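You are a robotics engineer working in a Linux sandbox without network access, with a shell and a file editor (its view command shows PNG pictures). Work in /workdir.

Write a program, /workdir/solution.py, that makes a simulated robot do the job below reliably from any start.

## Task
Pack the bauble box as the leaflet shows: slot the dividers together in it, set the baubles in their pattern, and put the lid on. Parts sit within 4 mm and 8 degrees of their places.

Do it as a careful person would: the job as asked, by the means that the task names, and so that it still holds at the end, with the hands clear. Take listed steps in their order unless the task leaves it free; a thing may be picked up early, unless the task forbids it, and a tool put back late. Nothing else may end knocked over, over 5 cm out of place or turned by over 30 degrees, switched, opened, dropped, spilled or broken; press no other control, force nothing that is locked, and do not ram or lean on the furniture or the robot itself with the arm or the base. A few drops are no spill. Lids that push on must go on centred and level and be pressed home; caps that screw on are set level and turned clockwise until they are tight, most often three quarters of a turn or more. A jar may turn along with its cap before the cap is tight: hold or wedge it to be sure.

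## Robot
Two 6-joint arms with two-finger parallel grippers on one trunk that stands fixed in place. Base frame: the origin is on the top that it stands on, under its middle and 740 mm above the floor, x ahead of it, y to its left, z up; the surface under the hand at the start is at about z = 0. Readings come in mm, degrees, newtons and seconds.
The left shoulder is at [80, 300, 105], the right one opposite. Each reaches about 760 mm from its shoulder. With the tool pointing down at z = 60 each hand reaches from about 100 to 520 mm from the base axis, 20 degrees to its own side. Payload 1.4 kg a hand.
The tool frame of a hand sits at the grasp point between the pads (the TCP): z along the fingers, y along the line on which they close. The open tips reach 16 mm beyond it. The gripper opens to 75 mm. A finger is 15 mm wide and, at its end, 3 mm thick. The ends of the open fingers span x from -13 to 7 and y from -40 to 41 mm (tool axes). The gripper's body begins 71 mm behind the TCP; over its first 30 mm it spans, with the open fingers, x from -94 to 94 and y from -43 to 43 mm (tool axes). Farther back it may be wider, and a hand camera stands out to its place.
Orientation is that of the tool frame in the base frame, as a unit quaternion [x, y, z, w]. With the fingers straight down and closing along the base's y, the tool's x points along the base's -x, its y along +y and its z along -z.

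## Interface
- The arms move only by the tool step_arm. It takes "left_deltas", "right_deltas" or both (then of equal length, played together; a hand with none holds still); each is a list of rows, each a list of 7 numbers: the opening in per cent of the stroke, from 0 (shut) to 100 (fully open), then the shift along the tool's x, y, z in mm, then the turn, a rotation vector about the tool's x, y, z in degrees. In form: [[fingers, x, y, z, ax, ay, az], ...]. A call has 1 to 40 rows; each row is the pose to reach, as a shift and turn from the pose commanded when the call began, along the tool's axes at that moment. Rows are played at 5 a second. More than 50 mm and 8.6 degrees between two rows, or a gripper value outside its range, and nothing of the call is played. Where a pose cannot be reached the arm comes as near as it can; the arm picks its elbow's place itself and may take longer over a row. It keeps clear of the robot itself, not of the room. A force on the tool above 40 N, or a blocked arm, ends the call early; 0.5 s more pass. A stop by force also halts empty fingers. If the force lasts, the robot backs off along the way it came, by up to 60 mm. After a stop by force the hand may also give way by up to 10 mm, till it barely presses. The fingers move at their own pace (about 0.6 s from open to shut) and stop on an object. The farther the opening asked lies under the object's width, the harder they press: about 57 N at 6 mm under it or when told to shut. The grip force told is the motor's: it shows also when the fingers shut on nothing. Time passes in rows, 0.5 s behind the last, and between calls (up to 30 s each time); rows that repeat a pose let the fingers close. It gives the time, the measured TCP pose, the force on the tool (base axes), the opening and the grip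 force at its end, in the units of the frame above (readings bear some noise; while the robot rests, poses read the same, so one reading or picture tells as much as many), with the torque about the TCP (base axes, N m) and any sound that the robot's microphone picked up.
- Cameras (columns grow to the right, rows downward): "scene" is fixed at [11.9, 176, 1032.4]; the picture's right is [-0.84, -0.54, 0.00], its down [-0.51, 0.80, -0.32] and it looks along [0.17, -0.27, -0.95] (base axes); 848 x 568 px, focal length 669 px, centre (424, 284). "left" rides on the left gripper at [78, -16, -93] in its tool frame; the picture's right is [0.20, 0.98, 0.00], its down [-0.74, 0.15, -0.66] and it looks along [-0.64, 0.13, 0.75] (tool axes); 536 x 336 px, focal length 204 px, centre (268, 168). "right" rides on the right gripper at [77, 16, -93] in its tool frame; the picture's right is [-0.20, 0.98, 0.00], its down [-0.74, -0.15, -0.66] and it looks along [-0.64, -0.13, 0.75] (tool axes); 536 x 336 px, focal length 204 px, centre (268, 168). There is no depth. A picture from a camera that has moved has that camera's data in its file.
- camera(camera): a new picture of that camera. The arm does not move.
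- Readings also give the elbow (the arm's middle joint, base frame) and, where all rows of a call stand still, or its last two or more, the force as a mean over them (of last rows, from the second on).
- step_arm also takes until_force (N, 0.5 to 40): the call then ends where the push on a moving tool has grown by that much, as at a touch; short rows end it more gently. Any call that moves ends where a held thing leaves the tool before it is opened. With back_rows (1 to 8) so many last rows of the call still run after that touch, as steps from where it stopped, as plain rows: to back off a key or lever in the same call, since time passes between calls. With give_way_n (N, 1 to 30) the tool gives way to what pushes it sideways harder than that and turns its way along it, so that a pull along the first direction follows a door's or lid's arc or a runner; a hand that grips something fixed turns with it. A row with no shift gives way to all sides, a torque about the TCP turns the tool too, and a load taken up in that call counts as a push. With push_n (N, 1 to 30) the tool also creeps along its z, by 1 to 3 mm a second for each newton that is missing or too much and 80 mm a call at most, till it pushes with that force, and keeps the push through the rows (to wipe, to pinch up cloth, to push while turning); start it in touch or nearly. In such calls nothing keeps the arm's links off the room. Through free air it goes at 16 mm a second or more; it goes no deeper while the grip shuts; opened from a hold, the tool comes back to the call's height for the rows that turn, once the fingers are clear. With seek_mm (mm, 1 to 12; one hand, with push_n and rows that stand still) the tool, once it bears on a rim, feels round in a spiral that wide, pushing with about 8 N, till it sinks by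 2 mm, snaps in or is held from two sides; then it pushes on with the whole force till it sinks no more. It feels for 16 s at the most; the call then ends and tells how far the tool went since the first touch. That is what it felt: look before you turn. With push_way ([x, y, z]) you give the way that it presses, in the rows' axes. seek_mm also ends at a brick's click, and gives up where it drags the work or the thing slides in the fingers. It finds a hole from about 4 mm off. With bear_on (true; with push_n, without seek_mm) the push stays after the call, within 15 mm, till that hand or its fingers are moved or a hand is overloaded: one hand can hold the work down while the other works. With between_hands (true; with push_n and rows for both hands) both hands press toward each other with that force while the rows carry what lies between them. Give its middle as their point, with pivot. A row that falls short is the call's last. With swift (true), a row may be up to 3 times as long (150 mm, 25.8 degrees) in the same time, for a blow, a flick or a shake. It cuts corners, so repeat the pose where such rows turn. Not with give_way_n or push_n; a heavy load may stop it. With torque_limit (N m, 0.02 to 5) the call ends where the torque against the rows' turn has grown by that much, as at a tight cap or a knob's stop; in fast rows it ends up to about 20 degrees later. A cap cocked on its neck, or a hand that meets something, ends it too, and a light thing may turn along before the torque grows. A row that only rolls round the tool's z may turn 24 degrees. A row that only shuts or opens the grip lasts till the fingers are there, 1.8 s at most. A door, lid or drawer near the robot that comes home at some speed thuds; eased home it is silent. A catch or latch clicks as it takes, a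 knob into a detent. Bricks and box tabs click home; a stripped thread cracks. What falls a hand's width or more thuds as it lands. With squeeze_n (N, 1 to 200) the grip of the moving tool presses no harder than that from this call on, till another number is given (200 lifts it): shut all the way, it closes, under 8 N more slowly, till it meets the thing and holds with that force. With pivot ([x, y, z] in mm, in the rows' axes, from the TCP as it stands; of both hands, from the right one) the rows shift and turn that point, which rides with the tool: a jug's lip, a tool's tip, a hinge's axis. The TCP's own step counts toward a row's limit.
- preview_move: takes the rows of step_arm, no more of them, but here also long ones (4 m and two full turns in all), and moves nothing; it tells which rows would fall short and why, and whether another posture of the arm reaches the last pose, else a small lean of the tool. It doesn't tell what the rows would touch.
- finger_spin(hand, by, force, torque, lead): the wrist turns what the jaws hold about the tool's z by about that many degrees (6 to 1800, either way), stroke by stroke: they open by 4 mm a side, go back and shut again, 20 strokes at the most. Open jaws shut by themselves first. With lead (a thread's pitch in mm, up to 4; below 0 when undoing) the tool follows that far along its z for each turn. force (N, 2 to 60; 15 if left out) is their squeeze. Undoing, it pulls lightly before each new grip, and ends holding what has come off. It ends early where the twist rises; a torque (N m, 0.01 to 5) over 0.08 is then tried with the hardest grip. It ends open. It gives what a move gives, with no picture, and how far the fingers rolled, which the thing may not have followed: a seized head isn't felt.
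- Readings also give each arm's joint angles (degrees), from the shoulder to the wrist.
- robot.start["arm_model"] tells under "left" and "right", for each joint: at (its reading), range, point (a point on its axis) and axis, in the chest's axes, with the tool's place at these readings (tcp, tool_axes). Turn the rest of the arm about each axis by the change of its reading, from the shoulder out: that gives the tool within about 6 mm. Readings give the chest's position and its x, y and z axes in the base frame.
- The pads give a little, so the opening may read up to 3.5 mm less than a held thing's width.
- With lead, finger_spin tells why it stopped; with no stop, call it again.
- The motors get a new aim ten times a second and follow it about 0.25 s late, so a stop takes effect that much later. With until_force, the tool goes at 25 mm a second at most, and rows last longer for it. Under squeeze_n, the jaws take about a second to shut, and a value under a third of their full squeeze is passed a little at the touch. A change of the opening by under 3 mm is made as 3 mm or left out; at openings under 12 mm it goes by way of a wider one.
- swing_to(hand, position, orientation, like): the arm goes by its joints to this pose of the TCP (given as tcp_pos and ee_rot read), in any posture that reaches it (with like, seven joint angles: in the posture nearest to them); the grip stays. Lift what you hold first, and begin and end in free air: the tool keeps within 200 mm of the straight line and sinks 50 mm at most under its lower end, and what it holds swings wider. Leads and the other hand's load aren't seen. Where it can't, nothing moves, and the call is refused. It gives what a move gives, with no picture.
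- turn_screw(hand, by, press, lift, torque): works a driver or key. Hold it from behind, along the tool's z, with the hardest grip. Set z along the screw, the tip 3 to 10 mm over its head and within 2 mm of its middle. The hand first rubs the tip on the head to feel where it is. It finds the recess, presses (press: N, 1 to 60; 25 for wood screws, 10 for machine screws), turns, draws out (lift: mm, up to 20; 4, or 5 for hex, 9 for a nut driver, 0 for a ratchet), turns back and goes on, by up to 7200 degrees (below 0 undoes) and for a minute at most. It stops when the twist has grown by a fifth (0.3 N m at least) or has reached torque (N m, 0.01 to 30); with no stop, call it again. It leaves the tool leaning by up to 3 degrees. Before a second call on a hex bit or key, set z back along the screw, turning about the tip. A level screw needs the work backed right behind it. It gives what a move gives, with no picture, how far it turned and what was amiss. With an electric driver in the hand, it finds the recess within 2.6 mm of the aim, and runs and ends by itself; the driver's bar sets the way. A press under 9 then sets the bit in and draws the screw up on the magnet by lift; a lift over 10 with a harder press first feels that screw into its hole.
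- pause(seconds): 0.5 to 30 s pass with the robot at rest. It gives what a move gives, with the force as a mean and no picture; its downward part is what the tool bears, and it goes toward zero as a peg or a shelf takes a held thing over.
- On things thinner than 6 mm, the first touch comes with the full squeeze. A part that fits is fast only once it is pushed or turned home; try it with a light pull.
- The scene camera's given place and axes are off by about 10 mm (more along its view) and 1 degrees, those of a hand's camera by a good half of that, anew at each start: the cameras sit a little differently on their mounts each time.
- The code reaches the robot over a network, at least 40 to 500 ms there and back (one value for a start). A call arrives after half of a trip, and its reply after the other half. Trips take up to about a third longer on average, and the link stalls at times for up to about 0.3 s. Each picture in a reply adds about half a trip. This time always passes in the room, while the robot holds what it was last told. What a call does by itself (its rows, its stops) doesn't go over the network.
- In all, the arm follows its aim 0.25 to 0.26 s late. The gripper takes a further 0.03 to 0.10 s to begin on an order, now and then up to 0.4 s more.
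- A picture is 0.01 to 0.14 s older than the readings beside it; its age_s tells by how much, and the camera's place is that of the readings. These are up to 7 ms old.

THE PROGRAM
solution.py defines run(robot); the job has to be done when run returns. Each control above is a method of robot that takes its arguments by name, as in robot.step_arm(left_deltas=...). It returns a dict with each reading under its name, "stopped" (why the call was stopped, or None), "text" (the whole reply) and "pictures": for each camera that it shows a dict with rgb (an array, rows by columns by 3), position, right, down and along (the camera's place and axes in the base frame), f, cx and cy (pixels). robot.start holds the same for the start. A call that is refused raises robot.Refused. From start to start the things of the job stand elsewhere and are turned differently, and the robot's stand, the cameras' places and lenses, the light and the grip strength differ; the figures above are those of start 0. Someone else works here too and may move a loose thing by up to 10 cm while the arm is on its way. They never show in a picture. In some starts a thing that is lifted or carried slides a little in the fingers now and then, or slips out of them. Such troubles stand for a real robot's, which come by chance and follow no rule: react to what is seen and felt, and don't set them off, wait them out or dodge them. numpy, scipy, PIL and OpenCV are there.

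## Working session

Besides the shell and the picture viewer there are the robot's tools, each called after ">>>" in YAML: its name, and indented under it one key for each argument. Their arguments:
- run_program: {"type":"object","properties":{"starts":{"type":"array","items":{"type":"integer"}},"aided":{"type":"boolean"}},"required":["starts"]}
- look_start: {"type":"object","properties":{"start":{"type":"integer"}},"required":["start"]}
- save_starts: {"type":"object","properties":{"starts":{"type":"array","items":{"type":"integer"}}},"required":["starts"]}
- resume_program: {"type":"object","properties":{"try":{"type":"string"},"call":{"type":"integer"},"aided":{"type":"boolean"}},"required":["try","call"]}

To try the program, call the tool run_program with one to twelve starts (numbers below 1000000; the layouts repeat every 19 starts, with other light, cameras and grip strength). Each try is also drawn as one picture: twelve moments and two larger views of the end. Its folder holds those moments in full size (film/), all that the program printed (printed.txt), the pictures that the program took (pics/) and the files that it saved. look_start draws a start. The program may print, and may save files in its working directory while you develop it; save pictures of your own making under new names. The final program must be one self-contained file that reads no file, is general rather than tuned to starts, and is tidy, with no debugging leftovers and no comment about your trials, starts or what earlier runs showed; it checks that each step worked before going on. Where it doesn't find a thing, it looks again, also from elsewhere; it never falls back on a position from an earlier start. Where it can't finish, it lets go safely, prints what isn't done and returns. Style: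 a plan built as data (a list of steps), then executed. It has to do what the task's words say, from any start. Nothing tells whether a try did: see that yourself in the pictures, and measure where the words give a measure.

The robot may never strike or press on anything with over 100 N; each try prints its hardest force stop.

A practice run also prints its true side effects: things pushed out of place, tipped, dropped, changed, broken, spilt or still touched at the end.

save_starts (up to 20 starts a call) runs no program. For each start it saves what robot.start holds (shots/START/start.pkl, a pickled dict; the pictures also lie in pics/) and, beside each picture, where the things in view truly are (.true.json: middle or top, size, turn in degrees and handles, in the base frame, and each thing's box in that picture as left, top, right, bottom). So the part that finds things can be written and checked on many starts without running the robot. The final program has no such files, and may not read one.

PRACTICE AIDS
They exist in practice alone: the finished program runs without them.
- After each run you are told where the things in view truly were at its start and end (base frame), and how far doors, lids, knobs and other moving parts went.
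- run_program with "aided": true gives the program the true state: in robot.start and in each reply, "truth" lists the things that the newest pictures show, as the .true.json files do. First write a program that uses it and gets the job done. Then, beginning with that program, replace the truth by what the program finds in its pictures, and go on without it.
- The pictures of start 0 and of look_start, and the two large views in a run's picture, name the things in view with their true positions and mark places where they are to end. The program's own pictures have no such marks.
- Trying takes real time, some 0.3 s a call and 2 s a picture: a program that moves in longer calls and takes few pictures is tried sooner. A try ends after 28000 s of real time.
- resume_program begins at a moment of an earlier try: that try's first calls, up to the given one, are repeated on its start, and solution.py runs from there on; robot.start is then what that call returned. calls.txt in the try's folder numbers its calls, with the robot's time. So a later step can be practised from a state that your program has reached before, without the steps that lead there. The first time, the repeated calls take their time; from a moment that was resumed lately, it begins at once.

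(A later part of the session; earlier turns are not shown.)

```bash
cd /workdir && cat build.sh && cat src/ORDER && wc -l src/*.py && cat src/kin.py src/view.py
```

```text
#!/bin/bash
# usage: build.sh [extra files...]
cd /workdir/src; cat $(cat ORDER) > /workdir/solution.py; cd /workdir
for f in "$@"; do cat $f >> solution.py; done
python3 -m py_compile solution.py && wc -l solution.py
kin.py view.py fit.py box.py tips.py calib.py bauble.py divider.py lid.py solids.py arm.py plan.py world.py
  190 src/arm.py
  180 src/bauble.py
   97 src/box.py
  115 src/calib.py
   27 src/dev.py
   64 src/divider.py
   41 src/exp.py
  128 src/fit.py
  163 src/kin.py
   35 src/lid.py
   20 src/plan.py
   47 src/solids.py
   26 src/tips.py
  117 src/view.py
   68 src/world.py
 1318 total
import itertools

import cv2
import numpy as np
from scipy.spatial.transform import Rotation


# Geometry. Lengths are in mm and angles in degrees; poses are 4 x 4 matrices, or stacks of them.

UP = np.array([0.0, 0.0, 1.0])
DOWN = np.diag([-1.0, 1.0, -1.0])


def rot(vec):
    return cv2.Rodrigues(np.radians(np.asarray(vec, float)))[0]


def rotvec(matrix):
    sine = np.array([matrix[2, 1] - matrix[1, 2], matrix[0, 2] - matrix[2, 0], matrix[1, 0] - matrix[0, 1]]) / 2
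    size, cosine = np.linalg.norm(sine), (np.trace(matrix) - 1) / 2
    if cosine < -0.9:
        return np.degrees(Rotation.from_matrix(matrix).as_rotvec())
    return sine * np.degrees(np.arctan2(size, cosine)) / max(size, 1e-12)


def about(axis, angle):
    angle = np.radians(angle)
    a, b = (axis + 1) % 3, (axis + 2) % 3
    out = np.zeros(np.shape(angle) + (3, 3))
    out[..., axis, axis] = 1.0
    out[..., a, a] = out[..., b, b] = np.cos(angle)
    out[..., b, a] = np.sin(angle)
    out[..., a, b] = -out[..., b, a]
    return out


def rx(angle):
    return about(0, angle)


def ry(angle):
    return about(1, angle)


def rz(angle):
    return about(2, angle)


def frame(turn=None, place=(0, 0, 0)):
    turn = np.eye(3) if turn is None else turn
    out = np.zeros(np.broadcast_shapes(np.shape(turn)[:-2], np.shape(place)[:-1]) + (4, 4))
    out[..., :3, :3], out[..., :3, 3], out[..., 3, 3] = turn, place, 1.0
    return out


def inverse(pose):
    turn = np.swapaxes(pose[..., :3, :3], -1, -2)
    return frame(turn, -(turn @ pose[..., :3, 3:])[..., 0])


def apply(pose, points):
    points = np.asarray(points, float)
    shift = pose[..., :3, 3] if points.ndim == 1 else pose[..., None, :3, 3]
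    return points @ np.swapaxes(pose[..., :3, :3], -1, -2) + shift


def moved(pose, shift):
    return frame(pose[..., :3, :3], pose[..., :3, 3] + shift)


def twist(step):
    return frame(rot(step[:3]), step[3:])


def offset_from(prior, pose):
    change = inverse(prior) @ pose
    return np.r_[rotvec(change[:3, :3]), change[:3, 3]]


def unit(vec):
    return np.asarray(vec, float) / np.maximum(np.linalg.norm(vec, axis=-1, keepdims=True), 1e-12)


def wrap(angle, period=360.0):
    return (angle + period / 2) % period - period / 2


def bearing_of(vec):
    return np.degrees(np.arctan2(vec[1], vec[0]))


def yaw_of(pose):
    return bearing_of(pose[:3, 0])


def angle_between(a, b):
    return np.degrees(np.arccos(np.clip(np.sum(unit(a) * unit(b), axis=-1), -1.0, 1.0)))


def turn_onto(way):
    """The least turn that takes the z axis onto a direction."""
    return rot(unit(np.cross(UP, way)) * angle_between(UP, way))


def flat_pose(x, y, z, yaw):
    return frame(rz(yaw), [x, y, z])


def grid(*choices):
    """Every combination of the choices, as one array for each."""
    return np.array(list(itertools.product(*choices)), float).T


def hand_turn(heading, pitch=0.0, lean=0.0):
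    """Tool axes: the camera looks along the heading; pitch swings the fingertips that way."""
    return rz(heading) @ rx(lean) @ ry(-pitch) @ DOWN


class Chain:
    """Closed-form kinematics of one arm."""

    UPPER, FORE, WRIST = 264.0, np.array([245.0, 0.0, 60.0]), 74.0
    WRIST_IN_TOOL = np.array([-44.0, 0.0, -166.3])
    LOW = np.array([-148.0, -88.0, 28.0, -88.0, 2.0, -118.0])
    HIGH = np.array([173.0, 118.0, 175.0, 88.0, 178.0, 118.0])

    def __init__(self, side, stand=np.eye(4)):
        self.sign, self.stand = -1.0 if side == "left" else 1.0, stand
        self.base = np.array([60.0, -300.0 * self.sign, 105.0])

    def solve(self, pose):
        """Joint angles for a tool pose; beyond reach the elbow comes out of its range."""
        pose = inverse(self.stand) @ pose
        x, y, z = np.moveaxis(apply(pose, self.WRIST_IN_TOOL) - self.base, -1, 0)
        bearing = np.degrees(np.arctan2(y, x))
        m = rz(-bearing) @ pose[..., :3, :3] @ DOWN
        pitch = np.arctan2(m[..., 0, 2], m[..., 2, 2])
        lean = -np.degrees(np.arcsin(np.clip(m[..., 1, 2], -1, 1)))
        roll = np.degrees(np.arctan2(m[..., 1, 0], m[..., 1, 1]))
        out, up = np.hypot(x, y) - 20.0 + self.WRIST * np.sin(pitch), z + self.WRIST * np.cos(pitch)
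        span, fore = np.maximum(np.hypot(out, up), 1.0), np.linalg.norm(self.FORE)
        at_shoulder = np.arccos(np.clip((self.UPPER ** 2 + span ** 2 - fore ** 2) / (2 * self.UPPER * span), -1, 1))
        at_elbow = np.arccos(np.clip((self.UPPER ** 2 + fore ** 2 - span ** 2) / (2 * self.UPPER * fore), -1, 1))
        q2 = np.degrees(np.arctan2(out, up) - at_shoulder)
        q3 = 180.0 - np.degrees(at_elbow - np.arctan2(self.FORE[2], self.FORE[0]))
        return np.stack([self.sign * bearing, q2, q3, np.degrees(pitch) + 180.0 - q2 - q3,
                         90.0 - self.sign * lean, -self.sign * roll], axis=-1)

    def links(self, q):
        """Places of shoulder, elbow and wrist hinge, and the tool pose."""
        q1, q2, q3, q4, q5, q6 = np.moveaxis(np.asarray(q, float), -1, 0)
        turn = rz(self.sign * q1)
        shoulder = self.base + 20.0 * turn[..., 0]
        elbow = shoulder + self.UPPER * (turn @ ry(q2))[..., 2]
        hinge = elbow + turn @ ry(q2 + q3 - 90) @ self.FORE
        turn = turn @ ry(q2 + q3 + q4 - 180)
        axes = turn @ rx(-self.sign * (q5 - 90)) @ rz(-self.sign * q6) @ DOWN
        tool = frame(axes, hinge - self.WRIST * turn[..., 2] - axes @ self.WRIST_IN_TOOL)
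        turn, shift = self.stand[:3, :3].T, self.stand[:3, 3]
        return shoulder @ turn + shift, elbow @ turn + shift, hinge @ turn + shift, self.stand @ tool

    def tool(self, q):
        return self.links(q)[3]


CELL = 3.0
MAP = np.stack(np.meshgrid(np.arange(-30.0, 650.0, CELL), np.arange(-650.0, 750.0, CELL), indexing="ij"), axis=2)


def ramp(value, low, high):
    return np.clip((value - low) / (high - low), 0.0, 1.0)


def picture_pose(picture):
    axes = np.column_stack([picture["right"], picture["down"], picture["along"]])
    return frame(Rotation.from_matrix(axes).as_matrix(), picture["position"])


class View:
    """One picture, balanced on the table's colour, with its camera."""

    TABLE = np.array([0.87, 1.0, 0.93])

    def __init__(self, picture, balance=None):
        raw = np.asarray(picture["rgb"], np.float32)
        self.pose = picture_pose(picture)
        self.f = float(picture["f"])
        self.centre = np.array([picture["cx"] - 0.5, picture["cy"] - 0.5])
        self.height, self.width = raw.shape[:2]
        self.balance = self.find_balance(raw) if balance is None else balance
        self.rgb = raw * self.balance.astype(np.float32)
        self.soft = cv2.GaussianBlur(self.rgb, (0, 0), 0.7)
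        r, g, b = np.moveaxis(self.soft + 6.0, 2, 0)
        self.warm, self.blue, self.top = np.log(r / g), np.log(b / g), self.soft.max(axis=2)
        self.table = (np.hypot(self.warm + 0.135, self.blue + 0.07) < 0.075) & (self.top > 45)
        self.level = float(np.percentile(g[self.table], 70)) if self.table.sum() > 500 else 180.0
        self.grey, self.rosy = self.rgb @ np.float32([0.4, 0.5, 0.1]), self.rgb @ np.float32([0.5, -1.0, 0.5])
        self.maps = {}

    def shade(self, name):
        """How much each pixel looks like the named colour, from 0 to 1."""
        if name not in self.maps:
            warm, blue, light = self.warm, self.blue, self.top / self.level
            self.maps[name] = {
                "red": lambda: ramp(warm, 0.55, 0.95) * ramp(blue, -0.9, -0.6),
                "green": lambda: ramp(-warm, 0.25, 0.45) * ramp(-blue, 0.15, 0.35),
                "gold": lambda: ramp(-blue, 0.6, 0.9) * ramp(-warm, -0.9, -0.65) * ramp(warm, -0.25, -0.1),
                "silver": lambda: ramp(light, 0.36, 0.48) * ramp(blue, -0.085, -0.045) * ramp(warm, -0.115, -0.075)
                * ramp(-warm, -0.14, -0.08) * ramp(-blue, -0.16, -0.1),
                "wood": lambda: ramp(warm, 0.0, 0.05) * ramp(-warm, -0.35, -0.25) * ramp(-blue, 0.14, 0.2)
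                * ramp(blue, -0.65, -0.5),
                "pink": lambda: ramp(warm, 0.2, 0.32) * ramp(-warm, -1.0, -0.8) * ramp(blue, 0.02, 0.1),
                "pale": lambda: ramp(light, 0.55, 0.8) * ramp(blue, -0.26, -0.18) * ramp(warm, -0.11, -0.04)
                * ramp(-warm, -0.3, -0.2),
                "plain": lambda: ramp(light, 0.25, 0.4) * ramp(blue, -0.24, -0.17) * ramp(warm, -0.09, -0.03)
                * ramp(-warm, -0.3, -0.2),
                "black": lambda: ramp(-light, -0.5, -0.38) * ramp(-np.hypot(warm, blue), -0.55, -0.4),
            }[name]().astype(np.float32)
        return self.maps[name]

    @classmethod
    def find_balance(cls, raw):
        small = cv2.resize(raw, None, fx=0.25, fy=0.25, interpolation=cv2.INTER_AREA).reshape(-1, 3)
        small = small[(small[:, 1] > 80) & (small.max(axis=1) < 245)] + 1.0
        tint = np.log(small[:, [0, 2]] / small[:, [1]])
        tint = tint[(tint[:, 0] < -0.03) & (tint[:, 0] + tint[:, 1] < -0.17) & (tint[:, 1] > -0.4)]
        if len(tint) < 100:
            return np.ones(3)
        mode = np.median(tint, axis=0)
        for reach in (0.1, 0.06, 0.04):
            near = np.linalg.norm(tint - mode, axis=1) < reach
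            mode = tint[near].mean(axis=0) if near.any() else mode
        return cls.TABLE / np.exp([mode[0], 0.0, mode[1]])

    def pixels(self, points):
        """Pixels of points given in the camera's frame."""
        points = np.asarray(points, float)
        return self.centre + self.f * points[..., :2] / np.maximum(points[..., 2:], 0.01)

    def rays(self, pixels):
        flat = (np.asarray(pixels, float) - self.centre) / self.f
        rays = np.concatenate([flat, np.ones_like(flat[..., :1])], axis=-1)
        return rays / np.linalg.norm(rays, axis=-1, keepdims=True)

    def inside(self, pixels, border=2.0):
        return ((pixels[..., 0] > border) & (pixels[..., 0] < self.width - 1 - border)
                & (pixels[..., 1] > border) & (pixels[..., 1] < self.height - 1 - border))

    def project(self, points):
        """Pixels of points given in the base frame."""
        return self.pixels(apply(inverse(self.pose), points))

    def covered(self):
        """Where the hand hides the view."""
        if "covered" not in self.maps:
            count, labels = cv2.connectedComponents((self.shade("black") > 0.5).astype(np.uint8))
            rooted = np.isin(labels, labels[-3:, 150:-150]) & (labels > 0) & (np.arange(self.height) > 105)[:, None]
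            self.maps["covered"] = cv2.dilate(rooted.astype(np.float32), np.ones((5, 5), np.uint8))
        return self.maps["covered"]

    def from_above(self, image, z):
        """An image laid out on the level plane at height z, on the cells of MAP, and where it is in sight."""
        seen = apply(inverse(self.pose), np.concatenate([MAP, np.full(MAP.shape[:2] + (1,), z)], axis=2))
        pixels = self.pixels(seen)
        steep = self.pose[2, 3] - z > 0.42 * np.linalg.norm(seen, axis=2)
        sight = (seen[..., 2] > 20) & steep & self.inside(pixels) & (sample(self.covered(), pixels) < 0.5)
        return sample(image, pixels) * sight, sight.astype(np.float32)

    def on_plane(self, pixels, z):
        rays = self.rays(pixels) @ self.pose[:3, :3].T
        return self.pose[:3, 3] + rays * (z - self.pose[2, 3]) / np.minimum(rays[..., 2:], -0.02)


def sample(image, pixels):
    """Bilinear samples of an image at an array of pixels."""
    flat = np.asarray(pixels, np.float32).reshape(-1, 2)
    padded = np.zeros((-(-max(len(flat), 1) // 512) * 512, 2), np.float32)
    padded[:len(flat)] = flat
    out = cv2.remap(image, padded.reshape(-1, 512, 2), None, cv2.INTER_LINEAR, borderMode=cv2.BORDER_REPLICATE)
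    return out.reshape((-1,) + image.shape[2:])[:len(flat)].reshape(np.shape(pixels)[:-1] + image.shape[2:])
```

```bash
cd /workdir && cat src/fit.py src/box.py src/tips.py src/calib.py
```

```text
class Edge:
    """A straight edge of a model; its colour lies on the side opposite to 'out'."""

    def __init__(self, a, b, out, colour, brighter, weight=1.0, spacing=3.0):
        self.a, self.b, self.out = np.array(a, float), np.array(b, float), np.array(out, float)
        self.colour, self.brighter, self.weight, self.spacing = colour, brighter, weight, spacing


def shadowed(points, eye, blocks):
    """Which points are hidden from the eye by blocks given as (low corner, high corner)."""
    if not len(blocks):
        return np.zeros(len(points), bool)
    blocks = np.asarray(blocks, float)
    way = (points - eye)[:, None, :]
    way = np.where(np.abs(way) < 1e-6, 1e-6, way)
    first, second = (blocks[:, 0] + 0.15 - eye) / way, (blocks[:, 1] - 0.15 - eye) / way
    enter, leave = np.minimum(first, second).max(axis=2), np.maximum(first, second).min(axis=2)
    return ((enter < leave) & (enter < 1.0) & (leave > 0.0)).any(axis=1)


def edge_samples(view, pose, edge, blocks=(), covered=None):
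    """Model points along an edge that are in sight, with their pixels and outward normals."""
    ends = apply(pose, [edge.a, edge.b])
    if ends[:, 2].max() < 25.0:
        return None
    length = np.linalg.norm(np.diff(view.pixels(np.c_[ends[:, :2], np.maximum(ends[:, 2], 25.0)]), axis=0))
    count = int(np.clip(length / edge.spacing, 2, 60))
    points = edge.a + np.outer((np.arange(count) + 0.5) / count, edge.b - edge.a)
    seen = apply(pose, points)
    pixels = view.pixels(seen)
    keep = (seen[:, 2] > 25.0) & view.inside(pixels) & ~shadowed(points, inverse(pose)[:3, 3], blocks)
    if covered is not None:
        keep &= sample(covered, pixels) < 0.3
    if keep.sum() < 2 or length < 3.0:
        return None
    points, pixels = points[keep], pixels[keep]
    along = unit(pixels[-1] - pixels[0])
    normal = np.array([-along[1], along[0]])
    outward = view.pixels(apply(pose, points[len(points) // 2] + 0.1 * edge.out)) - pixels[len(points) // 2]
    return points, pixels, normal * (1.0 if normal @ outward > 0 else -1.0)


def edge_response(view, edge, pixels, normal, reach):
    """Strength of the wanted edge at each offset along the normal."""
    offsets = np.arange(-reach - 1.5, reach + 1.51, 0.5)
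    spots = pixels[:, None, :] + offsets[None, :, None] * normal
    along = np.array([normal[1], -normal[0]])
    image = view.rosy if edge.colour == "pink" else view.grey
    grey = sum(sample(image, spots + k * along) for k in (-1.0, 0.0, 1.0)) / 3.0
    step = (grey[:, 1:-5] + grey[:, 2:-4] - grey[:, 4:-2] - grey[:, 5:-1]) / (2.0 * view.level)
    step = step * edge.brighter if edge.brighter else np.abs(step)
    shade = sample(view.shade(edge.colour), spots)
    gate = np.maximum(shade[:, :-6], shade[:, 1:-5])
    gate = cv2.dilate(gate, np.ones((1, 3), np.uint8))
    gate = gate * view.inside(spots[:, 3:-3], 1.0)
    return offsets[3:-3], step, gate


def match_edges(view, pose, edges, reach, blocks=(), covered=None, whole=False):
    """Finds the edges in the picture: rows of model point, normal, target offset, weight and edge number."""
    rows, looked = [], np.zeros(len(edges))
    for number, edge in enumerate(edges):
        found = edge_samples(view, pose, edge, blocks, covered)
        if found is None:
            continue
        points, pixels, normal = found
        looked[number] = len(points)
        offsets, step, gate = edge_response(view, edge, pixels, normal, reach)
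        score = np.maximum(step, 0.0) * gate
        index = np.arange(len(points))
        if whole and len(points) >= 6:
            ends = np.arange(0, len(offsets), 2)
            share = np.linalg.norm(pixels - pixels[0], axis=1) / np.linalg.norm(pixels[-1] - pixels[0])
            path = np.rint(ends[:, None, None] * (1 - share) + ends[None, :, None] * share).astype(int)
            total = np.minimum(cv2.dilate(score, np.ones((1, 3), np.uint8)), 0.2)[index, path].sum(axis=2)
            total *= 1.0 - 0.15 * (offsets[ends, None] ** 2 + offsets[None, ends] ** 2) / reach ** 2
            line = path[np.unravel_index(np.argmax(total), total.shape)]
            score = score * (np.abs(np.arange(len(offsets)) - line[:, None]) <= 3)
        best = np.argmax(np.sqrt(score) * (1.0 - 0.5 * (offsets / reach) ** 2), axis=1)
        best = np.clip(best, 1, len(offsets) - 2)
        for _ in range(2):
            best = np.clip(best + np.argmax(step[index[:, None], best[:, None] + [-1, 0, 1]], axis=1) - 1,
                           1, len(offsets) - 2)
        before, peak, after = (step[index, best + k] for k in (-1, 0, 1))
        good = (score[index, best] > 0.03) & (peak >= before) & (peak >= after)
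        shift = offsets[best] + 0.25 * (after - before) / np.maximum(2 * peak - before - after, 1e-6)
        weight = edge.weight * np.minimum(score[index, best] / 0.1, 1.0)
        rows.append(np.c_[points, np.tile(normal, (len(points), 1)), pixels @ normal + shift, weight,
                          np.full(len(points), number)][good])
    return (np.vstack(rows) if rows else np.zeros((0, 8))), looked


def misses(view, pose, rows):
    return np.sum(view.pixels(apply(pose, rows[:, :3])) * rows[:, 3:5], axis=1) - rows[:, 5]


def solve_pose(view, pose, rows, prior, spread, scale):
    """Robust least squares for the model's pose in the camera; also gives its covariance."""
    stiff = np.diag(1.0 / np.asarray(spread, float) ** 2)
    total = stiff
    for tolerance in (4 * scale, 2 * scale, scale, scale, scale):
        miss = misses(view, pose, rows)
        seen = apply(pose, rows[:, :3])
        slope = np.c_[rows[:, 3:5], -np.sum(rows[:, 3:5] * seen[:, :2], axis=1) / seen[:, 2]]
        slope = (slope * view.f / seen[:, 2:]) @ pose[:3, :3]
        jacobian = np.c_[np.radians(np.cross(rows[:, :3], slope)), slope]
        weight = 2.0 * rows[:, 6] / (1.0 + (miss / tolerance) ** 2) ** 2
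        total = jacobian.T @ (jacobian * weight[:, None]) + stiff
        pose = pose @ twist(-np.linalg.solve(total, jacobian.T @ (weight * miss) + stiff @ offset_from(prior, pose)))
    return pose, np.linalg.inv(total)


class Fit:
    """A model's pose in a camera, and how well the picture bears it out."""

    def __init__(self, view, pose, edges, spread, reaches, covered=None, blocks=(), prior=None):
        prior = pose if prior is None else prior
        for reach in reaches:
            wanted = edges(pose) if callable(edges) else edges
            rows, looked = match_edges(view, pose, wanted, reach, blocks, covered, whole=reach > 3)
            pose, self.covariance = solve_pose(view, pose, rows, prior, spread, 0.5 + 0.12 * reach)
        self.view, self.pose, self.rows, self.looked = view, pose, rows, looked
        self.good = np.abs(misses(view, pose, rows)) < 0.9
        self.hits = np.bincount(rows[self.good, 7].astype(int), minlength=len(looked))
        self.support = self.hits.sum() / max(looked.sum(), 1.0)
        self.place = view.pose @ pose


BOX_HALF, BOX_INNER, BOX_HEIGHT, BOX_FLOOR = 72.0, 69.0, 54.0, 4.0
LANE = 23.5
RIB_IN, RIB_OUT, RIB_DEPTH, RIB_TOP, RIB_SHOULDER = 2.0, 5.0, 4.0, 43.0, 37.0


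def rim_edges():
    edges = []
    for turn in (0, 90, 180, 270):
        for half, out in ((BOX_HALF, 1), (BOX_INNER, -1)):
            a, b, way = np.array([[half, -66, BOX_HEIGHT], [half, 66, BOX_HEIGHT], [out, 0, 0]]) @ rz(turn).T
            edges.append(Edge(a, b, way, "pale", 1))
    return edges


def rib_edges(eye):
    """The outer outlines of the four guides, as seen from the eye."""
    edges = []
    for wall in (-1, 1):
        for lane in (-LANE, LANE):
            for side in (-1, 1):
                y = lane + side * RIB_OUT
                x = wall * (BOX_INNER if (eye[1] - y) * side > 0 else BOX_INNER - RIB_DEPTH)
                edges.append(Edge([x, y, BOX_FLOOR + 3], [x, y, RIB_TOP - 3], [0, side, 0], "red", -1, 0.5))
    return edges


def wall_blocks():
    blocks = []
    for side in (-1, 1):
        low, high = sorted((side * BOX_INNER, side * BOX_HALF))
        blocks += [[[low, -BOX_HALF, 0], [high, BOX_HALF, BOX_HEIGHT]],
                   [[-BOX_HALF, low, 0], [BOX_HALF, high, BOX_HEIGHT]]]
    return blocks


def find_squares(view, image, z, half, band, count=3):
    """Likely poses of a level square whose border is bright in the image, best first."""
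    laid, sight = view.from_above(image, z)
    laid, sight = (cv2.resize(part, None, fx=0.5, fy=0.5, interpolation=cv2.INTER_AREA) for part in (laid, sight))
    reach = int((half + band) * 0.72 / CELL) + 1
    spots = 2 * CELL * np.stack(np.meshgrid(*[np.arange(-reach, reach + 1)] * 2, indexing="ij"), axis=2)
    yaws, scores = np.arange(0.0, 90.0, 7.5), []
    for yaw in yaws:
        beyond = np.abs(spots @ rz(yaw)[:2, :2]).max(axis=2) - half
        means = []
        for ring in (np.abs(beyond + band / 2 + 1) < band / 2, np.abs(beyond - band / 2 - 3) < band / 2):
            ring = ring.astype(np.float32) / ring.sum()
            means.append([cv2.filter2D(part, -1, ring, borderType=cv2.BORDER_CONSTANT) for part in (laid, sight)])
        (inner, inner_sight), (outer, outer_sight) = means
        scores.append((inner / (inner_sight + 0.02) - outer / (outer_sight + 0.02))
                      * np.sqrt(np.maximum(np.minimum(inner_sight, outer_sight), 0.0)))
    scores, found = np.array(scores), []
    for _ in range(count):
        turn, row, column = np.unravel_index(np.argmax(scores), scores.shape)
        if scores[turn, row, column] < 0.15:
            break
        found.append(flat_pose(*(MAP[0, 0] + CELL * (2 * np.array([row, column]) + 0.5)), z, yaws[turn]))
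        scores[:, max(row - 5, 0):row + 6, max(column - 5, 0):column + 6] = 0.0
    return found


def fit_box(view, guess, rough, reaches=(14, 6, 3, 2), covered=None):
    """The box near a guess, or None. A rough view's own pose is not yet calibrated."""
    spread = [6, 6, 10, 30, 30, 20] if rough else [0.4, 0.4, 10, 30, 30, 1.2]
    covered = view.covered() if covered is None else covered
    fit = Fit(view, inverse(view.pose) @ guess, rim_edges(), spread, reaches, covered)
    sides = fit.hits.reshape(4, 2).sum(axis=1) >= 10
    if fit.support < (0.65 if rough else 0.45) or fit.hits.sum() < 70 or sides.sum() < (3 if rough else 2):
        return None
    if not (sides[0] or sides[2]) or not (sides[1] or sides[3]):
        return None
    level = angle_between(fit.place[:3, 2], UP) < (12 if rough else 2.5)
    return fit if level and abs(fit.place[2, 3]) < (45 if rough else 6) else None


def find_box(view, rough=False, covered=None):
    """Searches the whole picture for the box."""
    inside = np.minimum(view.shade("plain") + 0.6 * (view.shade("red") + view.shade("green") + view.shade("gold")), 1)
    fits = []
    for rise in (0, -22, 22) if rough else (0,):
        for square in find_squares(view, inside, BOX_HEIGHT + rise, BOX_HALF, 14.0):
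            fits.append(fit_box(view, moved(square, -BOX_HEIGHT * UP), rough, (18, 8, 3, 2), covered))
            if fits[-1] is not None and fits[-1].support > 0.7:
                return fits[-1]
    return max((fit for fit in fits if fit is not None), key=lambda fit: fit.hits.sum(), default=None)


def lane_redness(view, place):
    """How red the guides look, if they run across the x of this pose of the box; and how many were in sight."""
    x, lane, side, z = grid((-66.5, 66.5), (-LANE, LANE), (-3.5, 3.5), np.arange(10.0, 40.0, 4.0))
    points = np.c_[x, lane + side, z]
    pixels = view.project(apply(place, points))
    eye = apply(inverse(place), view.pose[:3, 3])
    sight = view.inside(pixels) & (sample(view.covered(), pixels) < 0.5) & ~shadowed(points, eye, wall_blocks())
    return sample(view.shade("red"), pixels)[sight].sum(), sight.sum()


def find_tip(view, guess):
    """Pixel of the end of the dark finger that lies near the guess, or None."""
    x0, y0 = int(guess[0]) - 45, int(guess[1]) - 45
    patch = cv2.resize(view.grey[y0:y0 + 90, x0:x0 + 90], None, fx=4, fy=4, interpolation=cv2.INTER_CUBIC)
    black = cv2.resize(view.shade("black")[y0:y0 + 90, x0:x0 + 90], None, fx=4, fy=4) > 0.5
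    count, labels, stats, _ = cv2.connectedComponentsWithStats(black.astype(np.uint8))
    rooted = [k for k in range(1, count) if stats[k, 1] + stats[k, 3] == len(labels) and stats[k, 1] > 8]
    if not rooted:
        return None
    finger = labels == max(rooted, key=lambda k: stats[k, 3])
    row = int(np.argmax(finger.any(axis=1)))
    column = int(np.mean(np.nonzero(finger[row])[0]))
    if row < 20 or row > 325 or not 30 < column < 330:
        return None
    near = patch[row - 20:row + 28, column - 28:column + 28]
    behind, dark = near[:8], np.percentile(near[-12:], 10)
    if behind.std() > 0.06 * view.level or behind.mean() < dark + 0.35 * view.level:
        return None
    inside = near < (behind.mean() + dark) / 2
    top = int(np.argmax(inside.any(axis=1)))
    across = np.nonzero(inside[min(top + 6, len(inside) - 1)])[0]
    if not 6 <= len(across) <= 36:
        return None
    return np.array([x0 + (column - 28 + across.mean() + 0.5) / 4 - 0.5, y0 + (row - 20 + top) / 4 - 0.5])


FINGER_END = np.array([5.7, 1.7, 16.0])


class Errors:
    """How an arm truly stands for its readings; the values may be a stack of guesses."""

    SPREAD = np.r_[[0.8, 1.0, 1.0, 2.5, 2.0, 2.0], [0.5] * 3, [6.0] * 3, 0.4, 0.6, 15.0, 8.0, 6.0, 0.06, 0.25]
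    PLAY = 0.17

    def __init__(self, values, motors, given_mount):
        self.values, self.motors = values, motors
        turn = rx(values[..., 6]) @ ry(values[..., 7]) @ rz(values[..., 8])
        self.mount = frame(given_mount[:3, :3] @ turn, given_mount[:3, 3] + values[..., 9:12])
        turn = rx(values[..., 12]) @ ry(values[..., 13] - 1.1)
        self.stand = frame(turn, motors.base + values[..., 14:17]) @ frame(None, -motors.base)

    def offsets(self, q, slack=0.0):
        """True minus read joint angles: a constant part, the links' flex under their weight and the gears' play."""
        q2, q3, q4, q5 = np.moveaxis(np.radians(q)[..., 1:5], -1, 0)
        tilt, none = np.sin(q2 + q3 + q4), 0.0 * q2
        flex = np.stack([none, 0.4 + 0.32 * np.sin(q2), 0.9 * np.sin(q2 + q3 - 0.25) - 0.5,
                         0.35 * tilt + 0.15 * np.tanh(tilt / 0.1), 0.7 * np.cos(q5), none], axis=-1)
        play = (self.PLAY + self.values[..., 17:18]) * slack * np.eye(6)[0]
        return self.values[..., :6] + (1.0 + self.values[..., 18:19]) * flex + play

    def tool(self, read, slack=0.0):
        return self.stand @ self.motors.tool(read + self.offsets(read, slack))


class Calibration:
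    """Least squares for both arms' errors, from their fingertips and from views of the box."""

    COUNT = len(Errors.SPREAD)

    def __init__(self):
        self.spread = np.tile(Errors.SPREAD, 2)
        self.values, self.prior = np.zeros(2 * self.COUNT), np.zeros(2 * self.COUNT)
        self.sightings, self.cost, self.arms = [], 0.0, []

    def slots(self, arm):
        return np.arange(self.COUNT) + (0 if arm.side == "left" else self.COUNT)

    def enrol(self, arm):
        """Straight ahead of its shoulder, an arm's readings tell the tool's place well."""
        self.arms.append(arm)
        places = [arm.motors.base + offset for offset in ([200, 0, -55], [390, 0, -55], [300, 0, 35])]
        reads = [arm.motors.solve(frame(DOWN, place)) for place in places]

        def misses_of(values):
            errors = arm.errors_for(values)
            return np.hstack([errors.tool(read)[:, :3, 3] - place for read, place in zip(reads, places)]) / 1.6

        self.add(self.slots(arm), misses_of, np.inf)

    def add(self, slots, misses_of, gate):
        """Takes in a sighting, given as a function from values to scaled misses, if it goes with the others."""
        sightings, values = self.sightings + [(slots, misses_of)], self.values.copy()
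        for _ in range(4):
            total, pull = np.diag(self.spread ** -2.0), (values - self.prior) / self.spread ** 2
            cost = (values - self.prior) @ pull
            for where, function in sightings:
                miss = function(values[where] + np.vstack([np.zeros(len(where)), 0.01 * np.eye(len(where))]))
                slope = (miss[1:] - miss[0]) / 0.01
                total[np.ix_(where, where)] += slope @ slope.T
                pull[where] += slope @ miss[0]
                cost += miss[0] @ miss[0]
            step = np.linalg.solve(total, pull)
            values, cost = values - step, cost - step @ pull
            if np.abs(step).max() < 0.3:
                break
        if cost - self.cost > gate:
            return False
        self.sightings, self.values, self.cost, self.covariance = sightings, values, cost, np.linalg.inv(total)
        for arm in self.arms:
            arm.correct(values[self.slots(arm)])
        return True

    def see_tips(self, arm, view):
        """Learns the camera's mount from the fingertips in a picture; gives how many it took."""
        taken, centre, f = 0, view.centre, view.f
        for side in (-1, 1):
            end = (FINGER_END + [0, arm.opening / 2, 0]) * [1, side, 1]
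            pixel = find_tip(view, view.pixels(apply(inverse(arm.mount), end)))

            def misses_of(values, end=end, pixel=pixel):
                seen = apply(inverse(arm.errors_for(values).mount), end)
                return (centre + f * seen[:, :2] / seen[:, 2:] - pixel) / 0.5

            taken += pixel is not None and self.add(self.slots(arm), misses_of, 20.0)
        return taken

    def see_box(self, arm, fit):
        """Learns from a view of the box. A view that doesn't go with the last ones counts as a moved box."""
        back, turn = inverse(fit.pose), fit.pose[:3, :3].T
        carry = np.block([[turn, np.zeros((3, 3))], [np.radians(np.cross(back[:3, 3], turn.T).T), turn]])
        noise = fit.covariance + carry @ np.diag([0.14] * 3 + [0.45] * 3) ** 2 @ carry.T
        scale, read, slack, yaw = np.linalg.inv(np.linalg.cholesky(noise)), arm.read, arm.slack, yaw_of(fit.place)

        def misses_of(values):
            errors = arm.errors_for(values[:, :-3])
            box = frame(rz(yaw + wrap(values[:, -1] - yaw, 90.0)), np.c_[values[:, -3:-1], np.zeros(len(values))])
            change = back @ inverse(errors.tool(read, slack) @ errors.mount) @ box
            turns = np.degrees(change[:, [2, 0, 1], [1, 2, 0]] - change[:, [1, 2, 0], [2, 0, 1]]) / 2
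            return np.c_[turns, change[:, :3, 3]] @ scale.T

        count = len(self.values)
        if count > 2 * self.COUNT and self.add(np.r_[self.slots(arm), count - 3:count], misses_of, 30.0):
            return True
        self.values, self.prior = (np.r_[old, fit.place[:2, 3], yaw] for old in (self.values, self.prior))
        self.spread = np.r_[self.spread, 200.0, 200.0, 40.0]
        if not self.add(np.r_[self.slots(arm), count:count + 3], misses_of, 20.0):
            self.values, self.prior, self.spread = self.values[:count], self.prior[:count], self.spread[:count]
        return False
```

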